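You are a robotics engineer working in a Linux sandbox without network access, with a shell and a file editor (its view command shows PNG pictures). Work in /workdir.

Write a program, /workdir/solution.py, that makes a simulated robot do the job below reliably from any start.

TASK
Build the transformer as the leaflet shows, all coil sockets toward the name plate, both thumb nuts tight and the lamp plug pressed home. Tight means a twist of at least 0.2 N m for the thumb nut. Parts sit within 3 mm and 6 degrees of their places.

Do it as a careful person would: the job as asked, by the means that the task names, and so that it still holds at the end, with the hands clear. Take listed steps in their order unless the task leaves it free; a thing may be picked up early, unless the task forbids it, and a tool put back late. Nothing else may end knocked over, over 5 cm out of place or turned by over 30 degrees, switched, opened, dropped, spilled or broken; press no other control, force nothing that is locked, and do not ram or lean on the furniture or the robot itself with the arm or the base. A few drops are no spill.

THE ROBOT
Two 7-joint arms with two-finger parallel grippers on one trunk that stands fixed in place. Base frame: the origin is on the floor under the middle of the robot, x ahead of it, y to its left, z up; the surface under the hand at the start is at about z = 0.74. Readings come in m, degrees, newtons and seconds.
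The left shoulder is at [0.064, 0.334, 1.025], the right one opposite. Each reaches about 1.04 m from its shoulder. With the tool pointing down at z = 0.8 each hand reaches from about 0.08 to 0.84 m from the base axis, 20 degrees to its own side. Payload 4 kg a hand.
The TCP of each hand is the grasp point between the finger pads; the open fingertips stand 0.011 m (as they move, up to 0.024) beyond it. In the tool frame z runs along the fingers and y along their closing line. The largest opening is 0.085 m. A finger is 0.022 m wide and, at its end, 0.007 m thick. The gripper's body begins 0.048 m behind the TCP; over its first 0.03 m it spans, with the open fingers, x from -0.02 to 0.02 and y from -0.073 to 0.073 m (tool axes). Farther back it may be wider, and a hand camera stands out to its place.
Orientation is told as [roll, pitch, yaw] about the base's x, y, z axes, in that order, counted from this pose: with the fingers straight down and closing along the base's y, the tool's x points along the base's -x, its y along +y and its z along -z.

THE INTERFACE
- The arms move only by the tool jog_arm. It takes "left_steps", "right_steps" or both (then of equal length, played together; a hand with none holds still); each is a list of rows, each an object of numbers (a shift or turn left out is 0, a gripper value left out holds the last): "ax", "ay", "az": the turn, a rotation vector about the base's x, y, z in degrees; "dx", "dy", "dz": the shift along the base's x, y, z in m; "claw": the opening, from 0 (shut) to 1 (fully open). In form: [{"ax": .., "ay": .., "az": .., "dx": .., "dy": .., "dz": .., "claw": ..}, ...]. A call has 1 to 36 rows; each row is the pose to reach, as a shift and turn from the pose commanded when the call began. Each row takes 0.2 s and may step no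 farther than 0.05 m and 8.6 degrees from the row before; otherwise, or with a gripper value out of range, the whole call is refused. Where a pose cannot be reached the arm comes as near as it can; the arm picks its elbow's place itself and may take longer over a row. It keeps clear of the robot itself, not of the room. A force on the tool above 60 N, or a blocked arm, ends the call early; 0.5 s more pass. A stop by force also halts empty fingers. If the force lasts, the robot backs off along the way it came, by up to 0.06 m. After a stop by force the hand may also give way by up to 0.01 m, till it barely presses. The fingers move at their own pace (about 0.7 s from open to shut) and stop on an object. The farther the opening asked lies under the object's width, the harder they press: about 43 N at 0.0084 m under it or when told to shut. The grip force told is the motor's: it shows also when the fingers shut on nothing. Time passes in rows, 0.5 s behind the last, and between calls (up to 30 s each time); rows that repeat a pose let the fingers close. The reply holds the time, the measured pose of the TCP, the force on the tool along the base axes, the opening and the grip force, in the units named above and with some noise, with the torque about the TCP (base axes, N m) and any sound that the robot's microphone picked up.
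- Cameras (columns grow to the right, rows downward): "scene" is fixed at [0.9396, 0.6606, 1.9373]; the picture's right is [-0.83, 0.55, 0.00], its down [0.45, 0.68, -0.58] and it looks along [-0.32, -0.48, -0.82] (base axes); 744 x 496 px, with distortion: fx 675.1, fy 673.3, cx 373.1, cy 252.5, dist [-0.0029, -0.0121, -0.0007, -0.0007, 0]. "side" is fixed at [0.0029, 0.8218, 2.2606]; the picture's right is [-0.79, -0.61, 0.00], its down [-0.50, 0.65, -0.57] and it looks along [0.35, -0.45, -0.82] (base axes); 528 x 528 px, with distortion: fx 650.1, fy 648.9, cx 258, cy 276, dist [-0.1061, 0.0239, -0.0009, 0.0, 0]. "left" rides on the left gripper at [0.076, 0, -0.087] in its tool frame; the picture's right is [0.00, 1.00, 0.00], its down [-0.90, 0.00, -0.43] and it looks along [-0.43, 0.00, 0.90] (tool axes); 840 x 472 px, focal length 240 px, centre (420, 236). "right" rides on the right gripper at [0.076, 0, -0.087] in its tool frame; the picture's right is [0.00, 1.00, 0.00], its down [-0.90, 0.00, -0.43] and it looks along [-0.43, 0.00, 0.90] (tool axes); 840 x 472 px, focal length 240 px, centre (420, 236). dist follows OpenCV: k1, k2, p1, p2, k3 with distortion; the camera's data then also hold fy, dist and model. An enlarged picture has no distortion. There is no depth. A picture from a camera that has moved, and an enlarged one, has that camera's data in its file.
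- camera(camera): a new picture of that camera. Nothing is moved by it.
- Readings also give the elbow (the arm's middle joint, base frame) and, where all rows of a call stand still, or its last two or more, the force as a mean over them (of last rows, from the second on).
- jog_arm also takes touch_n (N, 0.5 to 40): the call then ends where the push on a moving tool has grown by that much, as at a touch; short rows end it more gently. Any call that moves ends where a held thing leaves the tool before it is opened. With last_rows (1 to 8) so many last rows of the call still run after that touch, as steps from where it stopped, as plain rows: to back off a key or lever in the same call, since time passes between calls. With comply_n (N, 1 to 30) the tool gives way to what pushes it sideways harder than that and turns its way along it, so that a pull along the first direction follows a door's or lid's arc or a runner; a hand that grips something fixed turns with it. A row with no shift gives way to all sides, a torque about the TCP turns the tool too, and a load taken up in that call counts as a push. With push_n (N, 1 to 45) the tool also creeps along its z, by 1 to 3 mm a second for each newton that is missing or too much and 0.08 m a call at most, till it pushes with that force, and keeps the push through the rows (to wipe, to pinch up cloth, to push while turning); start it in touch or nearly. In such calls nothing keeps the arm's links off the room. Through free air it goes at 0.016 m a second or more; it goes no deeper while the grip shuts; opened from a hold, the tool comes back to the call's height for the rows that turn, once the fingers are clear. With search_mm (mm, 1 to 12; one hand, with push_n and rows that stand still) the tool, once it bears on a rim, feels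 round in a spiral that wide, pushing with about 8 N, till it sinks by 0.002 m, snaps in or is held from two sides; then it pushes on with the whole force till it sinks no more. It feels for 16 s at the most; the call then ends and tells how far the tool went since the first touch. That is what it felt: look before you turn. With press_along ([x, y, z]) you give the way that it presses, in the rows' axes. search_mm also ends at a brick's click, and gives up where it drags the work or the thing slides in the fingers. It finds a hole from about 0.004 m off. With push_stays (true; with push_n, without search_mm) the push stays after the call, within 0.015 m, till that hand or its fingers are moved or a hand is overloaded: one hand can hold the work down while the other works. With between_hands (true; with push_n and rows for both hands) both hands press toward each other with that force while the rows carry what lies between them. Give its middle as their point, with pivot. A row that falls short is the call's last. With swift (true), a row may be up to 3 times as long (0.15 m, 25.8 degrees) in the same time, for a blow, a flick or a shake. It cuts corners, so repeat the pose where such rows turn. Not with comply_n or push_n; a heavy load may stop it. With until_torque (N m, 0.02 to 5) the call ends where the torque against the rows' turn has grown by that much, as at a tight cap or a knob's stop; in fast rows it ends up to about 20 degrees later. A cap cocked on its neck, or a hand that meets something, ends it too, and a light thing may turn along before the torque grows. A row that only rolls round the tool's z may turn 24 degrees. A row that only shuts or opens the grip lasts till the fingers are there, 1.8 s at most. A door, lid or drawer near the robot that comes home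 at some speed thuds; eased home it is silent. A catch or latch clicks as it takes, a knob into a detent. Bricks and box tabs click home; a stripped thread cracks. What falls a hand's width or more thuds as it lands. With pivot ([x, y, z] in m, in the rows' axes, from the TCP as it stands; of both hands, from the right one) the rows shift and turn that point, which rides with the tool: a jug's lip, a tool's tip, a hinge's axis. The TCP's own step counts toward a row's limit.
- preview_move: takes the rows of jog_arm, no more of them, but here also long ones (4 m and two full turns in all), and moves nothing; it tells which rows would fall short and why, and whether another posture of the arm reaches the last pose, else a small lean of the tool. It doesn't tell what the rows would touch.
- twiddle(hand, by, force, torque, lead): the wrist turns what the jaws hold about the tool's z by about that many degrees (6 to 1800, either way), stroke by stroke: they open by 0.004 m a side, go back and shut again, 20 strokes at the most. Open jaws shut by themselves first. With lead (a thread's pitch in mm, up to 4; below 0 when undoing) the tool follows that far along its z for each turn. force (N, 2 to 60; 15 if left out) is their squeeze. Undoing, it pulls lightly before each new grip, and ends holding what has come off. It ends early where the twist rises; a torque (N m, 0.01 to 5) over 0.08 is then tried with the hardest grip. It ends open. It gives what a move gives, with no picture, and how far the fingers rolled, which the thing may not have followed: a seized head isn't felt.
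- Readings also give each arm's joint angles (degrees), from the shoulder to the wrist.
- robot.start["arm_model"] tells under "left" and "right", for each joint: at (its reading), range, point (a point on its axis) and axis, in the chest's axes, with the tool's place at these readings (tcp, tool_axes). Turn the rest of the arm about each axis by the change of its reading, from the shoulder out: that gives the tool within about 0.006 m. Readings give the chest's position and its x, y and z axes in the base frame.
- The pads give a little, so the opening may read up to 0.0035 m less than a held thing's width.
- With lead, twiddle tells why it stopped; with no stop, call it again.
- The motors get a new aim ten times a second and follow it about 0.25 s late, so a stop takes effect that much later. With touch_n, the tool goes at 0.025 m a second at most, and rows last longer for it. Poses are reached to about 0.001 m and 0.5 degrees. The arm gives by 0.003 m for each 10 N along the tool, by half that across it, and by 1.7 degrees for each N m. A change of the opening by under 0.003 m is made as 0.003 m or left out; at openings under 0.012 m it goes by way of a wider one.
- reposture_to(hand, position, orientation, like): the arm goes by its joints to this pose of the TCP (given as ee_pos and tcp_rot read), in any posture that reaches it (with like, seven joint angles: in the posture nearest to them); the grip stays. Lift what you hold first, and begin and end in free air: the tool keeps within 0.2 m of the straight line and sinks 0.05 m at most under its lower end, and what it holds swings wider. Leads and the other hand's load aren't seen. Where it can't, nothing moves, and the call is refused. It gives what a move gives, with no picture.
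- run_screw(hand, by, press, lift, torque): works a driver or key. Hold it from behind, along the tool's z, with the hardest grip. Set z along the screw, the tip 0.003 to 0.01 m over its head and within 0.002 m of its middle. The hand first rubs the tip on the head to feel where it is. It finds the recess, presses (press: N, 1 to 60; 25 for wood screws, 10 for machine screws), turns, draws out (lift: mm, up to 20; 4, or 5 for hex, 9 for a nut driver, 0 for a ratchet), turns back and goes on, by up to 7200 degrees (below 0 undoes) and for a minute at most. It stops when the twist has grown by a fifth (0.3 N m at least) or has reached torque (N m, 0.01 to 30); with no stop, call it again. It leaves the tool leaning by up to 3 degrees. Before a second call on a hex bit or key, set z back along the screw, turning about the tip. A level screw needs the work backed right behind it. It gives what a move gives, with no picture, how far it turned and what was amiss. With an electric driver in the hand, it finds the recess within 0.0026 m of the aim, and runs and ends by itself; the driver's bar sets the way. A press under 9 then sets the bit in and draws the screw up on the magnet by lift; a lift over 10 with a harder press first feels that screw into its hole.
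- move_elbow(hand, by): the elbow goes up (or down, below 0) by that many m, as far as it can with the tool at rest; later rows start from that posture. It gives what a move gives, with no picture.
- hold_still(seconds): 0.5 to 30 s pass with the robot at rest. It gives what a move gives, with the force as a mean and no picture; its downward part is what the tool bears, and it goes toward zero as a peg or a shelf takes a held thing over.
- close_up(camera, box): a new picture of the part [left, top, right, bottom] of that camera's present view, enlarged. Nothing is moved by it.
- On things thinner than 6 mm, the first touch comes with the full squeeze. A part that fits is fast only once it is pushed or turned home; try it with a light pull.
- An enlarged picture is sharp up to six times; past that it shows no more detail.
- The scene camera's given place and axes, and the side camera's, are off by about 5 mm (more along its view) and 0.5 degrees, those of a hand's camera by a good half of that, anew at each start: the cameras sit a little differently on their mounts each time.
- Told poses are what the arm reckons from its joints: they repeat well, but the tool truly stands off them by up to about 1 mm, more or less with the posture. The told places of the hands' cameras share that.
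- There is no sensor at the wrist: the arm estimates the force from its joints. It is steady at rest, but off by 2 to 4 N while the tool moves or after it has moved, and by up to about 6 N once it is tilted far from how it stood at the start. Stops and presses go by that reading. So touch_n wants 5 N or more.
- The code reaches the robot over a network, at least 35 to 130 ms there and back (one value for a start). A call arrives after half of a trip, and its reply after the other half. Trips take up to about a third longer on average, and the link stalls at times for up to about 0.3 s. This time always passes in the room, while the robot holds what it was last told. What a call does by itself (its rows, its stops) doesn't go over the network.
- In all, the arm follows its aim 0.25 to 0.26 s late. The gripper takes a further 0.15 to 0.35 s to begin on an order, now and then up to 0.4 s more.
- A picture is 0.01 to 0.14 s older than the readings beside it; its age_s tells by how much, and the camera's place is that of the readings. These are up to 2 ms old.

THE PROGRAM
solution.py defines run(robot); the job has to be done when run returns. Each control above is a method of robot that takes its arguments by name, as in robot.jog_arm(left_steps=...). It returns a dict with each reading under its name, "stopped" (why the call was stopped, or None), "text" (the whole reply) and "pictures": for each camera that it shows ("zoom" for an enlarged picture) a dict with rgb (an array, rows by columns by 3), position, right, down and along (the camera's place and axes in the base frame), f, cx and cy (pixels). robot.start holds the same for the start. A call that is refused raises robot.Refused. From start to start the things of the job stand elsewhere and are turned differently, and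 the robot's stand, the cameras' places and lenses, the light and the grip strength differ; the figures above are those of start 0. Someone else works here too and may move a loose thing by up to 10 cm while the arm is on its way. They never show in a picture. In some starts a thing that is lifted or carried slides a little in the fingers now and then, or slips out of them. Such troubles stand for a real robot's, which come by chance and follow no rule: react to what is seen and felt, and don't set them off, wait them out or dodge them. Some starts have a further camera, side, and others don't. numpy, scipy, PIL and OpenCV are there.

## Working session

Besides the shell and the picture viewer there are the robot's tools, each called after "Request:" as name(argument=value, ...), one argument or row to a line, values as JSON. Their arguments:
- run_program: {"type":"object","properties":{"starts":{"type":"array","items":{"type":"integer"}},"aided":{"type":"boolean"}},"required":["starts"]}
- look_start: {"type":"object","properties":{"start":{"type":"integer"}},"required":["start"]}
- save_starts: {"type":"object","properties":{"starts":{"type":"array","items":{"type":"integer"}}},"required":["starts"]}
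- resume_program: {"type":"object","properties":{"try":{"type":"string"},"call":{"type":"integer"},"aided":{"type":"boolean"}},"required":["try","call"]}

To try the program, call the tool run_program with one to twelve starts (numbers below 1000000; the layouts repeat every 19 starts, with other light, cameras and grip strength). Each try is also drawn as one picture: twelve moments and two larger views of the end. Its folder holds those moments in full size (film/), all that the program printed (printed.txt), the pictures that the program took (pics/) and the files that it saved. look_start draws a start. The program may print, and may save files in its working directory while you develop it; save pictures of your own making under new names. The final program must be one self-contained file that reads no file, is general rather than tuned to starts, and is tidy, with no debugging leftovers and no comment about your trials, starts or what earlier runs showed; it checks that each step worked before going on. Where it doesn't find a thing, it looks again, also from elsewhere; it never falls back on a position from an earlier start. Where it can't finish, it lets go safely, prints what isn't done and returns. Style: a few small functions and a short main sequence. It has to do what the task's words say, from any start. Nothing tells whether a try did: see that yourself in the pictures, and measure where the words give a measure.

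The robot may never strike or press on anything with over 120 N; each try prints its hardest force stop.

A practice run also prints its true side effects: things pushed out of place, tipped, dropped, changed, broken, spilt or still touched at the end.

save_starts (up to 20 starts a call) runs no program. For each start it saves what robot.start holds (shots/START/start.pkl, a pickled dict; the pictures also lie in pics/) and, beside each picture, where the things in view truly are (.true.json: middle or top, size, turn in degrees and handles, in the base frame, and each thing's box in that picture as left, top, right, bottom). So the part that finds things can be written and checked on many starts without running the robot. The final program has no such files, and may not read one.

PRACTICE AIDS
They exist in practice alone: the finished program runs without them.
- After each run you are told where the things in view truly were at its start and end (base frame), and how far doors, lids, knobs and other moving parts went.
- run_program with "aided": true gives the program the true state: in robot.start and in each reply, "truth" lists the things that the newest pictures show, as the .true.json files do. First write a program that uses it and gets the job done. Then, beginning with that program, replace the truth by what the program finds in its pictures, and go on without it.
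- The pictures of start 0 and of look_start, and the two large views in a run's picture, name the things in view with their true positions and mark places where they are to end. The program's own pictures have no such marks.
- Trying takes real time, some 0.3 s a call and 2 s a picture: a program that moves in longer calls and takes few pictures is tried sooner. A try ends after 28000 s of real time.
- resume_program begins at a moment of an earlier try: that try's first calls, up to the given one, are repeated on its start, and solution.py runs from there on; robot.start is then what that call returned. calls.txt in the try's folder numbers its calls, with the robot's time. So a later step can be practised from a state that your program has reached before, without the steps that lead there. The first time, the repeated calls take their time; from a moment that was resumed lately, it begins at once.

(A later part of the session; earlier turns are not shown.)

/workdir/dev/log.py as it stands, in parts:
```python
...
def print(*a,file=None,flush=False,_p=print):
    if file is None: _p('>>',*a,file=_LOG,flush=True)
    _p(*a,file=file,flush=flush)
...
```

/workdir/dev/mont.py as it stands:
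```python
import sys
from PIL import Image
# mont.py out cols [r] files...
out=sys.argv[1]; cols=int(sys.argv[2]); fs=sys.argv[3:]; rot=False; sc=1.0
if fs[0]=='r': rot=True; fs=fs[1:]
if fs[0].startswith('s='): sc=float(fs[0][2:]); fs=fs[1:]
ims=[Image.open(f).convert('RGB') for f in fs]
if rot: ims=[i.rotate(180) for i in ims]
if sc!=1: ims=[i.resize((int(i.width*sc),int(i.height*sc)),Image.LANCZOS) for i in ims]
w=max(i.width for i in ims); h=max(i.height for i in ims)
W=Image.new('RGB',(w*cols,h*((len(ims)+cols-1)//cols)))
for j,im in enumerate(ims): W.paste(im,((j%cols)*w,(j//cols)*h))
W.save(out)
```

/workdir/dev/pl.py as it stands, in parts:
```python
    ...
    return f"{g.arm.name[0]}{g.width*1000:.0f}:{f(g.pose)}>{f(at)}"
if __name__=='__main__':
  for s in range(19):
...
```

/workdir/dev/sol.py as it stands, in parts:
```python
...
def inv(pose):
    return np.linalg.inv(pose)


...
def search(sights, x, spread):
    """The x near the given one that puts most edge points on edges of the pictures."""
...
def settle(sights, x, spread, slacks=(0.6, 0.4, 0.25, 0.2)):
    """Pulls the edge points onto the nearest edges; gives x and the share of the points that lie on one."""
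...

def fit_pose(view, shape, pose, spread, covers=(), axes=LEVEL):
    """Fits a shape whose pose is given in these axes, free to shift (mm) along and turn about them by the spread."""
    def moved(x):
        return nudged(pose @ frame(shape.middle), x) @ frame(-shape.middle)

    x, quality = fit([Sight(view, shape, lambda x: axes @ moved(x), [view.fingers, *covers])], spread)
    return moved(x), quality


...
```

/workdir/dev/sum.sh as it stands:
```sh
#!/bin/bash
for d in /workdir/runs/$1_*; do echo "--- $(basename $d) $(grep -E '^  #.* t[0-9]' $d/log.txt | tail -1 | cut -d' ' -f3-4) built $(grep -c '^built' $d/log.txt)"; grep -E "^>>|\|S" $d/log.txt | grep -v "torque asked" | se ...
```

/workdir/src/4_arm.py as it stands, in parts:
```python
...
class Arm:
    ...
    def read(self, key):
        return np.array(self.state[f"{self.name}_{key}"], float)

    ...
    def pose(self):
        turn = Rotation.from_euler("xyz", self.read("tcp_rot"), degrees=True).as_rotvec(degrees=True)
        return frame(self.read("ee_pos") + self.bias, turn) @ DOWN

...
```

```bash
cd /workdir && sed -n '/== clamp/,/>> clamp/p;/>> clamp/q' runs/016_start1/log.txt | sed -E "s/ M\[[^]]*\]//; s/, 'press_along': \[0, 0, -1\]//; s/ q\[[^]]*\]//" | grep -v "q=0.[0-2]" | cut -c1-190; grep -h "in seat" runs/016_start*/log.txt | cut -c11- | paste - - - | head -20
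```

```text
== clamp bar
checkpoint 116
   plan clamp bar at [418.5  51.9 738.7] [  0.   0. 135.]: left w22 [418.5  51.9 765.8] [ 0.  0. 45.] -> [635.9  41.1 870.6] [ 0.19 -0.06 90.04] 0.0s
  #117 t268.2 l jog_14  -> [418.5  51.8 835.3] [-0.3  0.2 44.8] F[ 0.1 -0.7  0.2] g85.3/0.0 
  #118 look left f=315
     fit BAR q=0.95 x=[ 1.47 -3.68  0.58  0.16 -0.18 -3.48] n=326 0.1s
     fit BAR q=0.95 x=[ 1.47 -3.68  0.58  0.16 -0.18 -3.48] n=326 0.1s
   plan clamp bar at [420.   48.2 739.3] [ -0.24   0.01 131.52]: left w22 [420.   48.2 765.8] [ 0.    0.   41.52] -> [635.9  41.2 870. ] [ 0.19  0.18 90.04] 0.0s
  #119 t271.6 l jog_8  -> [420.2  48.2 801.4] [ 0.1 -0.3 41.6] F[-0.7 -1.   1. ] g40.3/0.0 
  #120 t275.0 l jog_14 {'touch_n': 10} -> [420.1  47.5 765.4] [-0.   0.2 41.5] F[0.2 0.1 0.7] g40.3/0.1 
  #121 t277.0 l jog_4  -> [420.2  47.5 765.5] [-0.   0.1 41.5] F[0.5 0.3 0.4] g22.1/43.2 
  #122 look left f=300
     fit BAR q=0.94 x=[-0.03  0.04  0.14  0.04 -0.58  0.05] n=300 0.1s
  #123 t278.9 l jog_6  -> [420.5  47.8 790.8] [-0.   0.2 41.5] F[-1.   0.6 -1.1] g22.1/43.7 
  #124 t282.5 l jog_15  -> [635.5  42.1 922.4] [ 0.3  0.6 89.8] F[-0.2 -0.7 -0.8] g22.1/43.7 
  #125 look left f=300
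     fit BAR q=0.86 x=[-4.02 -0.    1.1  -0.01  0.83 -0.04] n=303 0.1s
     fit BASE+CORE+RED+GREEN+YELLOW+YOKE q=0.60 x=[-0.22  0.57  0.1  -0.42  0.19 -0.1 ] n=570 0.2s
  #126 t284.6 l jog_6  -> [636.   38.1 899.2] [ 0.3  0.6 90.3] F[ 0.3 -1.  -0.6] g22.1/44.6 
  #127 t286.6 l jog_13 {'touch_n': 18} -> [636.8  37.6 891.6] [ 0.2  0.4 89.8] F[ 0.7 -1.5  1.3] g22.1/44.1 stopped in row 7 (left hand): the force on the tool changed by as much as was aske
  #128 t292.1 l jog_3 {'push_n': 15, 'search_mm': 4} -> [636.8  41.8 869.4] [ 0.2 -0.3 90. ] F[ 0.2 -1.1  0.5] g22.1/43.1 the left tool went since the first touch: [0.0006, 0.004, -0.0223] s
  #129 t293.8 l jog_4  -> [636.8  41.8 869.4] [ 0.1 -0.3 90. ] F[ 0.5 -1.1  0.9] g31.3/0.1 
  #130 t296.2 l jog_9  -> [636.9  42.  919.1] [ 0.1 -0.3 90. ] F[ 0.  -0.4  0.1] g31.3/0.1 
  #131 t298.9 l jog_7  -> [635.3  41.  908.9] [ 0.2  0.1 90. ] F[ 0.1 -1.8  1.1] g85.3/0.1 
  #132 look left f=363
     fit BASE+CORE+RED+GREEN+YELLOW+YOKE q=0.57 x=[-0.35  0.5   0.32 -0.22  0.03 -0.03] n=872 0.2s
     fit BAR q=0.85 x=[ 0.82 -0.21 -2.62  0.17  0.38  0.07] n=311 0.1s
     fit BAR q=0.85 x=[ 0.8  -0.21 -7.54  0.15  0.37  0.07] n=311 0.1s
     fit BAR q=0.42 x=[-0.14  0.08 -0.02  0.15 -0.06  0.06] n=302 0.1s
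     fit BAR q=0.41 x=[-0.4  -0.01 -1.7  -0.01 -0.17  0.04] n=303 0.1s
     fit BAR q=0.42 x=[-0.45 -0.03 -6.42 -0.14 -0.19  0.03] n=302 0.1s
   in seat [ 0.8 -0.2 -2.5] [0.15 0.37 0.07]
checkpoint 132
>> clamp bar: the clamp bar doesn't sit right
 [-0.2  0.3 -1.2] [0.66 0.14 0.05]	 [ 0.8 -0.1 -0.4] [-0.06 -0.34 -0.13]	 [-0.1 -0.1 -1.6] [-0.15 -0.3  -0.06]
 [-0.   0.2 -0.5] [-0.13 -0.14  0.1 ]	 [-0.9 -0.4 -0.1] [ 0.   -0.03  0.31]	 [ 0.8 -0.2 -2.5] [0.15 0.37 0.07]
 [ 0.7  0.1 -0.5] [0.01 0.43 0.04]	 [-0.4 -0.5  0. ] [0.1  0.2  1.82]	 [-0.2 -0.6 -0.9] [ 0.22 -0.01 -1.73]
 [ 0.7  0.2 11.8] [0.06 0.77 0.02]	 [ 0.1 -0.   1.3] [ 0.6  -0.78  0.25]	 [0.1 0.2 0.7] [-0.01 -1.04 -0.03]
 [ 0.2 -0.1  1.2] [ 0.5  -0.78  0.16]	 [-0.3  0.1 -0.8] [0.39 0.35 0.  ]	 [ 0.4 -0.6 -0.3] [-0.45 -0.17  0.45]
 [ 0.3 -0.7 -0.2] [-0.29 -0.16  0.17]	 [ 0.5 -0.5  0.2] [-0.06  0.05 -0.11]	 [0.5 0.3 0.1] [-0.07 -0.03 -0.  ]
 [ 0.5 -0.3  0.6] [-0.12  0.15 -0.35]	 [0.4 0.3 1.6] [-0.49 -0.5  -0.17]	 [-0.3  0.2  0.3] [-0.13  0.59 -0.53]
 [ 0.2 -0.4 11.7] [-0.08 -0.02 -0.07]	 [0.1 0.  1.1] [-0.51 -0.78 -0.34]	 [-0.2 -0.4  1.6] [-0.11 -0.83 -0.12]
 [ 0.  -0.   1.1] [-0.48 -0.7  -0.34]	 [ 0.9 -0.3 -1.3] [-0.   -0.71  0.24]	 [ 0.7 -0.7 -0.6] [-0.26 -0.3   0.08]
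 [ 0.1 -0.4 -0.5] [ 0.09 -0.08  0.59]	 [ 0.7 -0.4  0.2] [-0.37  0.03  0.06]	 [ 1.1 -0.3 -0.1] [-0.07  0.02  0.01]
 [ 0.2 -0.4 -0.6] [ 0.26  0.28 -0.37]	 [-0.5  0.5  0.7] [-0.5   0.12  0.37]	 [0.3 0.7 0.4] [ 0.07 -0.22  1.74]
 [ 0.2 -0.2  6.4] [-0.16 -0.77  0.09]	 [ 0.1 -0.   0.7] [ 0.05 -1.11  0.01]	 [ 0.2 -0.3  0.5] [ 0.16 -0.85  0.03]
 [ 0.2 -0.1  0.8] [ 0.09 -0.92 -0.02]	 [ 0.4  0.1 -1. ] [ 0.44 -0.4   0.11]	 [ 0.5 -0.   0.1] [ 0.11 -0.24  0.36]
 [ 0.  -0.2 -1.1] [-0.03 -0.33 -0.41]	 [ 0.7 -0.2  0.1] [ 0.34 -0.01 -0.  ]	 [-0.5 -0.  -0. ] [ 0.06  0.01 -0.05]
 [-0.1  0.7 -0.5] [ 0.76 -0.21 -0.08]	 [0.1 0.5 0.4] [-0.09 -0.95 -0.31]	 [ 0.1 -0.3 -0.2] [ 0.3   0.07 -1.2 ]
 [0.  0.7 7.5] [ 0.26 -0.63  1.47]	 [ 0.  -0.   0.8] [ 0.   -0.72 -0.09]	 [ 0.1 -0.2  1.3] [ 0.22 -0.72  0.04]
 [-0.1  0.1  1.2] [-0.05 -0.84 -0.12]		
```

```bash
cd /workdir && python3 dev/mont.py /tmp/m.png 2 runs/016_start1/f{122,125,132}_BAR.jpg runs/016_start1/f214_PLUG.jpg $(ls runs/016_start2/f*_PLUG.jpg | tail -2)
```

```text
(no output)
```

View /tmp/m.png

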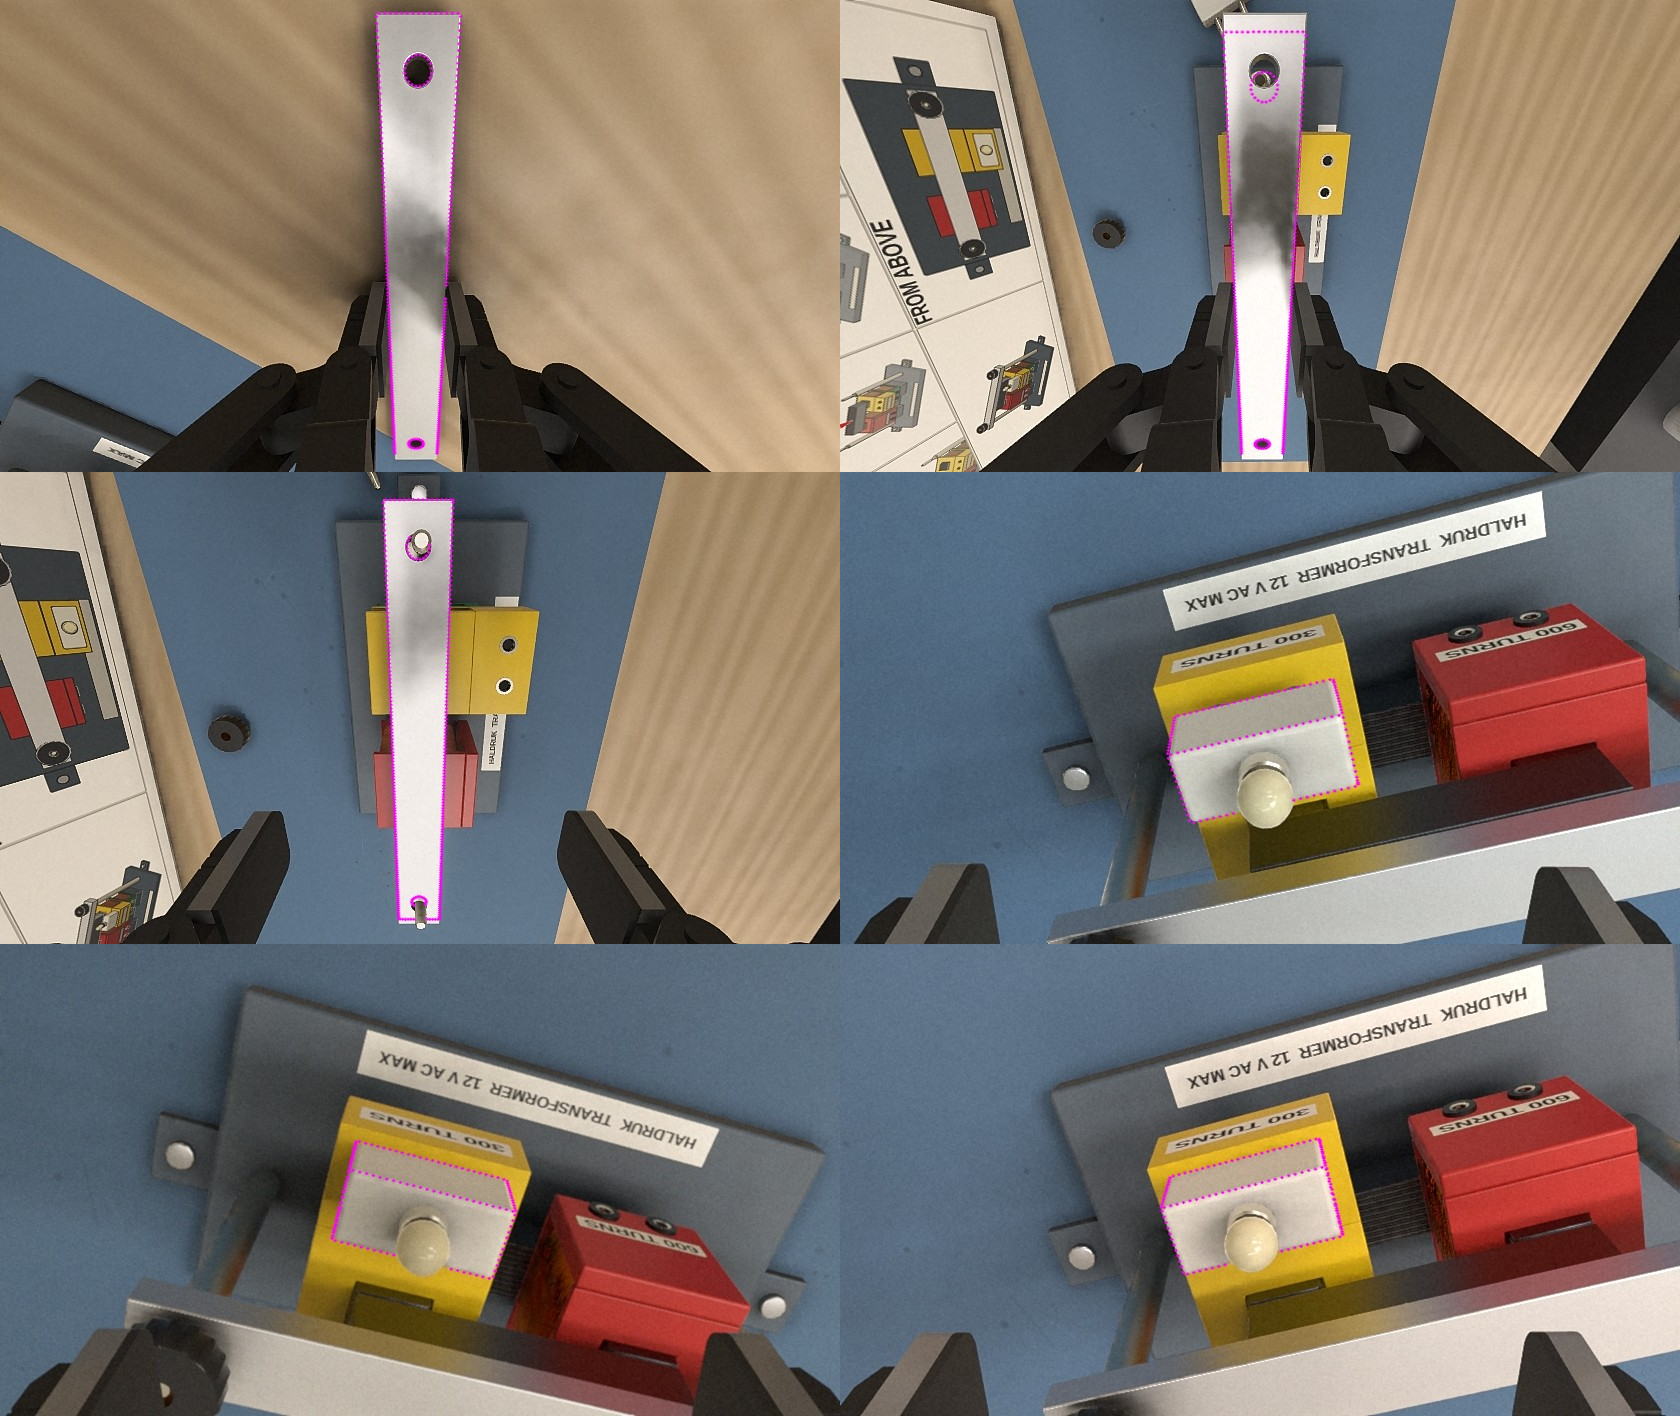

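```bash
cd /workdir && cat > dev/replay.py <<'EOF'
import pickle,sys,glob,time,collections,numpy as np,cv2
def load(subs=()):
    src=''.join(open(f).read() for f in sorted(glob.glob('/workdir/src/*.py')))
    for a,b in subs:
        assert a in src,a; src=src.replace(a,b)
    g={'__name__':'sol'}; exec(src,g); return g
def records(pat):
    for d in sorted(glob.glob('/workdir/runs/'+pat)):
        try: R=pickle.load(open(d+'/fits.pkl','rb'))
        except FileNotFoundError: continue
        for r in R: r['dir']=d; yield r
_V={}
def view(g,r):
    key=(r['dir'],r['n'])
    if _V.get('k')!=key:
        T=r['hand']@g['CAMERA']; pic=dict(rgb=cv2.imread(f"{r['dir']}/v{r['n']:03d}.png")[:,:,::-1],f=r['f'],cx=r['centre'][0]+.5,cy=r['centre'][1]+.5,position=T[:3,3],right=T[:3,0],down=T[:3,1],along=T[:3,2])
        _V['k']=key; _V['pic']=pic
    return g['View'](_V['pic'],np.linalg.inv(r['hand'])@r['pose'],r['gap'])
def shape(g,n): s=g[n]; return s.shape if hasattr(s,'colour') else s
def refit(g,r,guess=None,spread=None):
    return g['fit_pose'](view(g,r),shape(g,r['shape']),r['guess'] if guess is None else guess,r['spread'] if spread is None else spread,[(shape(g,n),p) for n,p in r['covers']],r['axes'])
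def delta(g,r,pose,guess=None):
    guess=r['guess'] if guess is None else guess
    m=np.r_[shape(g,r['shape']).middle,1]; return np.r_[(pose@m-guess@m)[:3]*1000,g['turn_of'](pose@np.linalg.inv(guess))]
EOF
cat > dev/ev1.py <<'EOF'
from replay import *
np.set_printoptions(precision=2,suppress=True,linewidth=200)
C="count = max(1, round(np.linalg.norm(way) / pitch))"
NULL=("    return settle(sights, search(sights, x, np.minimum(spread, spread / 4 + 0.2)), spread)","    return max(settle(sights, search(sights, x, np.minimum(spread, spread / 4 + 0.2)), spread), settle(sights, 0 * x, spread), key=lambda r: r[1])")
W="weights = pulls.max(1) * 30 *"
V={'old':[], 'null':[NULL],'cap16':[NULL,(C,"count = max(1, round(min(np.linalg.norm(way), 0.024 if pitch<0.004 else 9) / pitch))")],
 'cap16w8':[NULL,(C,"count = max(1, round(min(np.linalg.norm(way), 0.024 if pitch<0.004 else 9) / pitch))"),(W,"weights = pulls.max(1) * 8 *")]}
R=list(records('016*'))
for vn,subs in V.items():
    g=load(subs); S=collections.defaultdict(list); last={}; tab=collections.defaultdict(list)
    for r in R:
        sp=tuple(r['spread']); k=(r['dir'],r['shape'])
        if sp==g['IN_HAND']:
            if k in last and last[k][0]>r['n']-8:
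                p,q=refit(g,r,last[k][1]); S['hover',r['shape']].append(np.r_[delta(g,r,p,last[k][1]),q])
            else:
                p,q=refit(g,r); S['pick',r['shape']].append(np.r_[delta(g,r,p),q]); last[k]=(r['n'],p)
        elif sp in(g['GUIDED'],g['LAID']) and last.get('n')!=(k,r['n']):
            last['n']=(k,r['n']); p,q=refit(g,r); d=delta(g,r,p)
            if q>0.55: S['seat',r['shape']].append(np.r_[d,q])
        elif sp==g['ON_TABLE'] and r['shape'] in('RED','GREEN','YELLOW','PLUG'): tab[r['shape'],r['dir'],r['n']].append(refit(g,r)[1])
    print('=====',vn)
    for k in sorted(S):
        a=np.array(S[k]); print(f"{k[0]:5} {k[1]:6}",len(a),'rms',np.sqrt((a[:,[0,1,2,4]]**2).mean(0)),'max',abs(a[:,[0,1,2,4]]).max(0),'q %.2f'%a[:,6].min())
    print({s:[round(float(np.diff(sorted(v))[-1]),2) for k,v in tab.items() if k[0]==s and max(v)>.3] for s in('RED','GREEN','YELLOW','PLUG')})
EOF
cd dev && time python3 ev1.py > /tmp/ev1.txt; sed -n '/== old/,/== null/p;/== cap16w8/,$p' /tmp/ev1.txt
```

```text
===== old
hover BAR    4 rms [2.03 0.05 0.65 0.67] max [4.02 0.06 1.1  0.96] q 0.86
hover CORE   4 rms [0.19 0.05 0.61 0.41] max [0.34 0.07 0.82 0.69] q 0.76
hover GREEN  4 rms [0.08 0.08 0.14 0.15] max [0.11 0.12 0.25 0.29] q 0.71
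hover NUT    8 rms [0.19 0.04 0.25 0.32] max [0.4  0.05 0.48 0.54] q 0.83
hover PLUG   4 rms [0.94 0.16 0.94 2.09] max [1.73 0.26 1.59 3.41] q 0.55
hover RED    4 rms [0.1  0.05 0.2  0.11] max [0.16 0.06 0.37 0.12] q 0.68
hover YELLOW 4 rms [0.07 0.03 0.12 0.17] max [0.13 0.04 0.22 0.24] q 0.89
hover YOKE   4 rms [0.31 0.12 1.7  1.45] max [0.42 0.24 2.77 2.49] q 0.68
pick  BAR    4 rms [0.4  0.07 1.43 0.58] max [0.64 0.1  2.8  0.65] q 0.88
pick  CORE   4 rms [0.65 0.06 0.82 0.56] max [0.98 0.09 1.63 0.67] q 0.82
pick  GREEN  4 rms [0.39 0.15 0.16 0.43] max [0.68 0.24 0.27 0.59] q 0.77
pick  NUT    9 rms [1.12 0.08 1.22 1.54] max [1.8  0.18 2.46 2.09] q 0.82
pick  PLUG   5 rms [1.59 0.16 2.05 1.1 ] max [2.07 0.29 3.31 1.88] q 0.61
pick  RED    4 rms [0.61 0.16 0.17 0.31] max [1.05 0.23 0.23 0.4 ] q 0.71
pick  YELLOW 4 rms [0.8  0.07 0.29 0.31] max [1.28 0.12 0.51 0.43] q 0.85
pick  YOKE   4 rms [0.46 0.13 1.56 1.65] max [0.83 0.26 2.39 3.12] q 0.64
seat  BAR    5 rms [0.45 0.29 1.62 0.38] max [0.82 0.38 2.62 0.67] q 0.79
seat  CORE   1 rms [0.11 0.08 1.22 0.14] max [0.11 0.08 1.22 0.14] q 0.55
seat  GREEN  4 rms [0.18 0.39 1.03 0.25] max [0.27 0.63 1.6  0.33] q 0.70
seat  NUT    8 rms [0.26 0.49 0.71 0.45] max [0.41 0.67 1.56 0.95] q 0.63
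seat  PLUG   14 rms [0.11 0.24 2.71 0.78] max [0.29 0.59 7.25 1.04] q 0.70
seat  RED    4 rms [0.53 0.37 0.43 0.28] max [0.68 0.57 0.61 0.34] q 0.75
seat  YELLOW 4 rms [0.55 0.3  0.33 0.08] max [0.73 0.41 0.58 0.14] q 0.87
seat  YOKE   4 rms [0.79 0.3  0.08 0.02] max [1.11 0.36 0.11 0.03] q 0.86
{'RED': [0.11, 0.11, 0.15, 0.2], 'GREEN': [0.14, 0.13, 0.08, 0.16], 'YELLOW': [0.31, 0.3, 0.31, 0.3], 'PLUG': [0.36, 0.09, 0.19, 0.27, 0.17, 0.35]}
===== null
===== cap16w8
hover BAR    4 rms [0.15 0.08 0.41 0.68] max [0.23 0.1  0.51 1.02] q 0.83
hover CORE   4 rms [0.21 0.03 0.32 0.1 ] max [0.4  0.04 0.59 0.16] q 0.69
hover GREEN  4 rms [0.05 0.08 0.18 0.14] max [0.09 0.1  0.33 0.23] q 0.72
hover NUT    8 rms [0.1  0.04 0.12 0.33] max [0.18 0.07 0.22 0.56] q 0.82
hover PLUG   4 rms [0.73 0.13 0.78 1.34] max [1.38 0.19 1.01 1.92] q 0.53
hover RED    4 rms [0.11 0.06 0.27 0.1 ] max [0.16 0.09 0.47 0.12] q 0.70
hover YELLOW 4 rms [0.08 0.02 0.12 0.16] max [0.11 0.04 0.23 0.24] q 0.90
hover YOKE   4 rms [0.12 0.03 0.36 0.41] max [0.22 0.06 0.67 0.74] q 0.76
pick  BAR    4 rms [0.42 0.07 1.12 0.46] max [0.53 0.09 2.22 0.82] q 0.89
pick  CORE   4 rms [0.65 0.06 0.74 0.54] max [0.99 0.09 1.47 0.61] q 0.80
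pick  GREEN  4 rms [0.42 0.12 0.21 0.46] max [0.7  0.22 0.36 0.58] q 0.77
pick  NUT    9 rms [1.02 0.07 1.08 1.43] max [1.69 0.15 2.14 1.89] q 0.81
pick  PLUG   5 rms [1.32 0.13 1.71 1.26] max [1.72 0.21 2.85 2.3 ] q 0.56
pick  RED    4 rms [0.62 0.14 0.12 0.31] max [1.07 0.21 0.2  0.43] q 0.73
pick  YELLOW 4 rms [0.75 0.07 0.25 0.3 ] max [1.19 0.1  0.44 0.38] q 0.88
pick  YOKE   4 rms [0.25 0.05 0.34 0.44] max [0.43 0.08 0.55 0.6 ] q 0.67
seat  BAR    5 rms [0.51 0.41 0.23 0.23] max [0.79 0.78 0.48 0.31] q 0.74
seat  GREEN  4 rms [0.16 0.22 1.2  0.27] max [0.24 0.41 1.61 0.4 ] q 0.64
seat  NUT    8 rms [0.2  0.38 0.93 0.17] max [0.32 0.59 2.08 0.41] q 0.61
seat  PLUG   14 rms [0.07 0.23 2.59 0.41] max [0.13 0.54 7.05 0.58] q 0.69
seat  RED    4 rms [0.4  0.19 0.63 0.06] max [0.55 0.31 0.99 0.1 ] q 0.71
seat  YELLOW 4 rms [0.46 0.17 0.38 0.1 ] max [0.65 0.23 0.69 0.17] q 0.88
seat  YOKE   4 rms [0.77 0.32 0.03 0.01] max [1.07 0.39 0.05 0.01] q 0.77
{'RED': [0.11, 0.1, 0.15, 0.19], 'GREEN': [0.16, 0.1, 0.05, 0.15], 'YELLOW': [0.39, 0.39, 0.4, 0.39], 'PLUG': [0.35, 0.11, 0.24, 0.31, 0.19, 0.35]}
real	0m54.881s
user	1m46.640s
sys	0m2.021s
```

```bash
cd /workdir && ls && wc -l src/* dev/*.py dev/*.sh
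```

```text
dev
pics
runs
shots
solution.py
src
start0
   159 src/1_geometry.py
   110 src/2_kit.py
   231 src/3_vision.py
   127 src/4_arm.py
   165 src/5_bench.py
    85 src/6_plan.py
   229 src/7_work.py
    93 dev/arm.py
    94 dev/arm_ns.py
    19 dev/chk.py
     9 dev/chk2.py
    34 dev/col.py
    13 dev/collect.py
    25 dev/ev1.py
    42 dev/fitbase.py
    21 dev/fitbase2.py
    33 dev/fitdev.py
    15 dev/fitpad.py
    41 dev/fitparts.py
   104 dev/geo.py
    47 dev/lib0.py
    82 dev/log.py
    13 dev/mont.py
    39 dev/pl.py
    24 dev/replay.py
  1106 dev/sol.py
    35 dev/sv.py
    34 dev/t_nut.py
     5 dev/t_six.py
     7 dev/t_stock.py
    15 dev/t_survey.py
     4 dev/topng.py
    45 dev/tri.py
     6 dev/truth.py
     4 dev/build.sh
    11 dev/resume.sh
     2 dev/sum.sh
  3128 total
```

```bash
cd /workdir && cat src/1_geometry.py src/2_kit.py
```

```text
"""Builds the demountable transformer: core, three coils, yoke, clamp bar, two thumb nuts, lamp plug.

Things are found by colour in wide pictures of the hand cameras and measured by fitting their edges in
enlarged ones. Poses are 4x4 matrices in m, angles are in degrees, shapes are given in mm.
"""
from collections import namedtuple
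from functools import lru_cache
from itertools import product

import cv2
import numpy as np
from scipy.ndimage import maximum_filter1d, uniform_filter1d
from scipy.spatial.transform import Rotation

MM = 0.001
X, Y, Z = np.eye(3)


class Setback(Exception):
    """A step did not work out; it may be tried again."""


# ---------------------------------------------------------------- geometry

def frame(at=(0, 0, 0), turn=(0, 0, 0)):
    """A pose from a place and a rotation vector."""
    pose = np.eye(4)
    pose[:3, :3] = cv2.Rodrigues(np.radians(np.asarray(turn, float)))[0]
    pose[:3, 3] = at
    return pose


def inv(pose):
    return np.linalg.inv(pose)


def carry(pose, points):
    return np.asarray(points) @ pose[:3, :3].T + pose[:3, 3]


def raised(pose, by):
    return frame(by * Z) @ pose


def nudged(pose, by):
    """The pose shifted (mm) and turned about its own origin, both along the outer axes."""
    return frame(pose[:3, 3] + by[:3] * MM, by[3:6]) @ frame(-pose[:3, 3]) @ pose


def turn_of(pose):
    return Rotation.from_matrix(pose[:3, :3]).as_rotvec(degrees=True)


def apart(a, b):
    """Distance and angle between two poses."""
    return np.linalg.norm(a[:3, 3] - b[:3, 3]), np.linalg.norm(turn_of(inv(a) @ b))


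def unit(v):
    return v / np.maximum(np.linalg.norm(v, axis=-1, keepdims=True), 1e-12)


def wrap(angle):
    return (angle + 180) % 360 - 180


def heading(v):
    return np.degrees(np.arctan2(v[1], v[0]))


def box(x0, x1, y0, y1, z0, z1):
    """An upright prism: its outline counter-clockwise, its foot and its top."""
    (x0, x1), (y0, y1) = sorted((x0, x1)), sorted((y0, y1))
    return np.array([(x0, y0), (x1, y0), (x1, y1), (x0, y1)]) * MM, z0 * MM, z1 * MM


def rod(x, y, radius, z0, z1):
    angles = np.linspace(0, 2 * np.pi, 20, endpoint=False)
    return np.c_[x + radius * np.cos(angles), y + radius * np.sin(angles)] * MM, z0 * MM, z1 * MM


def prism_planes(outline, z0, z1):
    out = unit(np.roll(outline, -1, 0) - outline) @ [[0, -1], [1, 0]]
    return np.vstack([np.c_[out, np.zeros(len(out)), -(out * outline).sum(1)], [0, 0, -1, z0], [0, 0, 1, -z1]])


def prism_edges(outline, z0, z1, pitch):
    """Points along the edges of a prism, their directions, and the normals of their two faces."""
    normals, rows = prism_planes(outline, z0, z1)[:-2, :3], []
    for i, (corner, after) in enumerate(zip(outline, np.roll(outline, -1, 0))):
        lines = [((*corner, z1), (*after, z1), Z)]
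        if z1 > z0:
            lines += [((*corner, z0), (*after, z0), -Z), ((*corner, z0), (*corner, z1), normals[i - 1])]
        for a, b, other in lines:
            way = np.subtract(b, a)
            count = max(1, round(np.linalg.norm(way) / pitch))
            rows += [(a + way * (k + 0.5) / count, unit(way), normals[i], other) for k in range(count)]
    return np.array(rows).transpose(1, 0, 2)


class Shape:
    """Upright prisms: solids with crisp edges, flat marks on them, and bulk whose edges are too vague to fit.

    grain is the width (mm) of a pattern on its faces that must not be taken for edges.
    """

    def __init__(self, solids, marks=(), bulk=(), grain=0.4, pitch=1.5 * MM):
        prisms, self.grain = [*solids, *bulk], grain
        planes = [prism_planes(*prism) for prism in prisms]
        self.planes, self.firsts = np.vstack(planes), np.cumsum([0] + [len(p) for p in planes[:-1]])
        self.hulls = [np.array([(*c, z) for c in outline for z in (z0, z1)]) for outline, z0, z1 in prisms]
        self.skin = np.vstack(self.hulls + [prism_edges(*prism, 5 * MM)[0] for prism in prisms if len(prism[0]) < 9]
                              + [np.linspace(h[0::2].mean(0), h[1::2].mean(0), 20) for h in self.hulls])
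        self.low, self.high = self.skin.min(0), self.skin.max(0)
        self.middle, self.radius = (self.low + self.high) / 2, np.linalg.norm(self.high - self.low) / 2
        edges = [self.exposed(prism_edges(*prism, pitch)) for prism in solids]
        edges += [prism_edges(*mark, pitch) for mark in marks]
        self.points, self.tangents, self.side_a, self.side_b = np.hstack([np.zeros((4, 0, 3))] + edges)

    def exposed(self, edges):
        """Drops the edge points that lie flush with another prism or inside it."""
        points, _, a, b = edges
        filled = sum(self.distance(points + 0.2 * MM * side) < 0 for side in (a - b, b - a, a + b))
        return edges[:, (filled % 2 == 0) | ((a * b).sum(1) > 0.5) & (filled < 3)]

    def distance(self, points):
        heights = points @ self.planes[:, :3].T + self.planes[:, 3]
        return np.maximum.reduceat(heights, self.firsts, axis=1).min(1)

    def hides(self, points, eye):
        """Which points have this shape between them and the eye."""
        heights = points @ self.planes[:, :3].T + self.planes[:, 3] + 0.05 * MM
        slopes = (eye - points) @ self.planes[:, :3].T + 1e-12
        enter = np.maximum.reduceat(np.where(slopes < 0, -heights / slopes, 0), self.firsts, axis=1)
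        leave = np.minimum.reduceat(np.where(slopes > 0, -heights / slopes, 1), self.firsts, axis=1)
        return ((np.maximum(enter, 0) < leave) & (leave < 1)).any(1)

    def seen_from(self, eye):
        """The edge points in view; of a round wall only its outline counts."""
        rays = eye - self.points
        round_wall = (self.side_a * self.side_b).sum(1) > 0.5
        seen = ~round_wall | ((rays * self.side_a).sum(1) * (rays * self.side_b).sum(1) < 0)
        seen[seen] = ~self.hides(self.points[seen], eye)
        return seen


def clearance(shape, pose, things, table=0.0):
    """How near a shape comes to the table or any of the things (shape, pose), counted up to 0.04 m."""
    least = min(0.04, (shape.skin @ pose[2, :3]).min() + pose[2, 3] - table)
    for other, place in things:
        for a, b, between in ((shape, other, inv(place) @ pose), (other, shape, inv(pose) @ place)):
            middle = carry(between, a.middle)
            if np.linalg.norm(middle - np.clip(middle, b.low, b.high)) > a.radius + max(least, 0):
                break
            points = carry(between, a.skin)
            points = points[((points > b.low - least) & (points < b.high + least)).all(1)]
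            if len(points):
                least = min(least, b.distance(points).min())
    return least


# ---------------------------------------------------------------- the kit
# The base's origin is on the table between its studs, with the name plate toward -x. A part's axes
# are the base's when it is built in.

Kind = namedtuple("Kind", "shape colour rests twins pinches", defaults=((), ()))
Step = namedtuple("Step", "kind seat slide proud", defaults=(0,))
BOTH = (-1, 1)
LEVEL, HALF_TURN = frame(), frame(turn=180 * Z)


def pinch(x, y, z, axis, width):
    """Where the jaws can take a part: the middle between them, their closing line and their opening."""
    return np.array([x, y, z]) * MM, axis, width * MM


def coil(colour, height, front, marks=()):
    shape = Shape([box(-24, 24, -24, 24, z, z + 2.3) for z in (0, height - 2.3)] + [box(-front, -24, -24, 24, 0, height)],
                  [box(-10.75, 10.75, -10.75, 10.75, height, height), *marks], [box(-24, 21, -21, 21, 2.3, height - 2.3)])
    pinches = [pinch(12 - front / 2, 0, height / 2, X, 24 + front), pinch(-38 if marks else 0, 0, height / 2, Y, 48)]
    return Kind(shape, colour, [LEVEL], [LEVEL], pinches)


def base_shape():
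    solids, marks = [box(-61, 47, -99, 99, 0, 12)], [box(-60, -45.7, -60, 60, 12.2, 12.2)]
    for s in BOTH:
        solids += [box(t * 12.2, t * 22.8, s * 20.1, s * 55.7, 12, 32) for t in BOTH]
        solids += [box(-10.4, 10.4, s * 45.4, s * 55.7, 12, 32), rod(0, s * 82, 5.4, 12, 104), rod(0, s * 82, 2.85, 104, 125)]
        marks += [rod(0, s * 112, 4.5, 7.7, 7.7)]
    return Shape(solids, marks, [box(-12, 12, -123, 123, 0, 4)], pitch=2 * MM)


BASE = Kind(base_shape(), "grey", [LEVEL], [LEVEL])
HOLDER = Kind(Shape([box(-20, 20, -30, 30, 0, 20)]), "tan", [LEVEL], [LEVEL, HALF_TURN])
LEAFLET = Shape([], bulk=[(np.array([(-0.005, 0), (0.19, 0), (0.125, 0.275)]), -0.22, 0.22)])  # its z lies level
CORE = Kind(Shape([box(-10, 10, -45, 45, 0, 20)] + [box(-10, 10, s * 25, s * 45, 20, 72) for s in BOTH], grain=1.3),
            "dark", [LEVEL], [LEVEL, HALF_TURN], [pinch(0, 0, 16, X, 20)])
RED, GREEN = coil("red", 48, 31), coil("green", 24, 31)
YELLOW = coil("yellow", 24, 52, [rod(-40, s * 9.5, 4.3, 24.3, 24.3) for s in BOTH])
YOKE = Kind(Shape([box(-10, 10, -45, 45, 0, 20)], grain=1.3), "dark", [LEVEL], [LEVEL, HALF_TURN], [pinch(0, 0, 12, X, 20)])
BAR = Kind(Shape([box(-11, 11, -95, 95, 0, 10)], [rod(0, s * 82, 3.85, 10, 10) for s in BOTH]),
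           "light", [LEVEL], [LEVEL, HALF_TURN], [pinch(0, 0, 5, X, 22)])
NUT = Kind(Shape([rod(0, 0, 12.4, 4.2, 14)], [rod(0, 0, 3.4, 14, 14)], [rod(0, 0, 8, 0, 4.2)]), "dark", [LEVEL],
           [frame(turn=angle * Z) for angle in range(0, 360, 20)],
           [pinch(0, 0, 11, frame(turn=angle * Z)[:3, 0], 26) for angle in range(0, 180, 20)])
PLUG = Kind(Shape([box(-8.7, 8.7, -18.9, 18.9, 0, 20)] + [rod(0, s * 9.5, 1.9, -14.5, 0) for s in BOTH],
                  bulk=[rod(0, 0, 5.5, 20, 35)]),
            "light", [frame(turn=-90 * Y)], [LEVEL, HALF_TURN], [pinch(0, 0, 14, Y, 38)])

# In the leaflet's order: each part's seat (mm from the base's origin), how far it slides to get there,
# and how much of that is left to screwing or pressing.
STEPS = {
    "core": Step(CORE, (0, 0, 12), 20),
    "red coil": Step(RED, (0, 35, 32), 52),
    "green coil": Step(GREEN, (0, -35, 32), 52),
    "yellow coil": Step(YELLOW, (0, -35, 56), 28),
    "yoke": Step(YOKE, (0, 0, 84), 0),
    "clamp bar": Step(BAR, (0, 0, 104), 22),
    "left nut": Step(NUT, (0, 82, 114), 12, 6),
    "right nut": Step(NUT, (0, -82, 114), 12, 6),
    "lamp plug": Step(PLUG, (-40, -35, 80), 15, 9),
}


def seat_of(name):
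    return frame(np.array(STEPS[name].seat) * MM)


def lying(shape, rest, at, yaw):
    """The pose of a shape that rests on the table with its middle over a point of it."""
    centred = frame(turn=yaw * Z) @ rest @ frame(-shape.middle)
    return frame(at - carry(centred, shape.skin)[:, 2].min() * Z) @ centred


# ---------------------------------------------------------------- the hand, in its tool frame

OPEN = 0.085
DOWN = frame(turn=180 * Y)
CAMERA = frame((0.07635, 0, -0.08675), -25.55 * Y) @ frame(turn=90 * Z)
PAD_AXES = frame(turn=90 * X)
PAD_OUTLINE = np.array([(-11, -26.3), (11, -26.3), (11, 7), (9.8, 9.8), (7, 11), (-7, 11), (-9.8, 9.8), (-11, 7)]) * MM
PADS = Shape([(PAD_OUTLINE, 42.65 * MM, 49.25 * MM), (PAD_OUTLINE, -49.25 * MM, -42.65 * MM)], pitch=MM)


def tool(at, yaw=0.0, pitch=0.0):
    """A pose of the hand: fingers down, pitched about their closing line, then turned about the upright."""
    return frame(at, yaw * Z) @ frame(turn=pitch * Y) @ DOWN


def fingertip(gap):
    """How far the fingertips stand beyond the TCP; they swing forward as they close."""
    return np.sqrt(0.0575**2 - (gap / 2 - 0.0055)**2) - 0.033


@lru_cache(None)
def hand_shape(gap_mm):
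    tip, half = fingertip(gap_mm * MM) / MM, gap_mm / 2
    bulk = [box(-20, 20, -73, 73, -100, -48), box(-41, 41, -41, 41, -300, -100), box(-61, -30, -18, 18, -136, -88),
            box(40, 108, -16, 16, -135, -88), box(40, 92, -46, 46, -190, -140)]
    for s in BOTH:
        bulk += [box(-7, 7, s * half, s * (half + 7), tip - 4, tip), box(-11, 11, s * half, s * (half + 7), tip - 40, tip - 3),
                 box(-8, 8, s * (half + 6), s * (half + 15), tip - 42, tip - 6),
                 box(-17, 17, s * half, s * (half + 32), tip - 55, tip - 38),
                 box(-20, 20, s * min(half, 12), s * max(half + 32, 56), -50, tip - 53)]
    return Shape([], bulk=bulk)


def hand(gap):
    return hand_shape(round(min(gap, OPEN) / MM))
```

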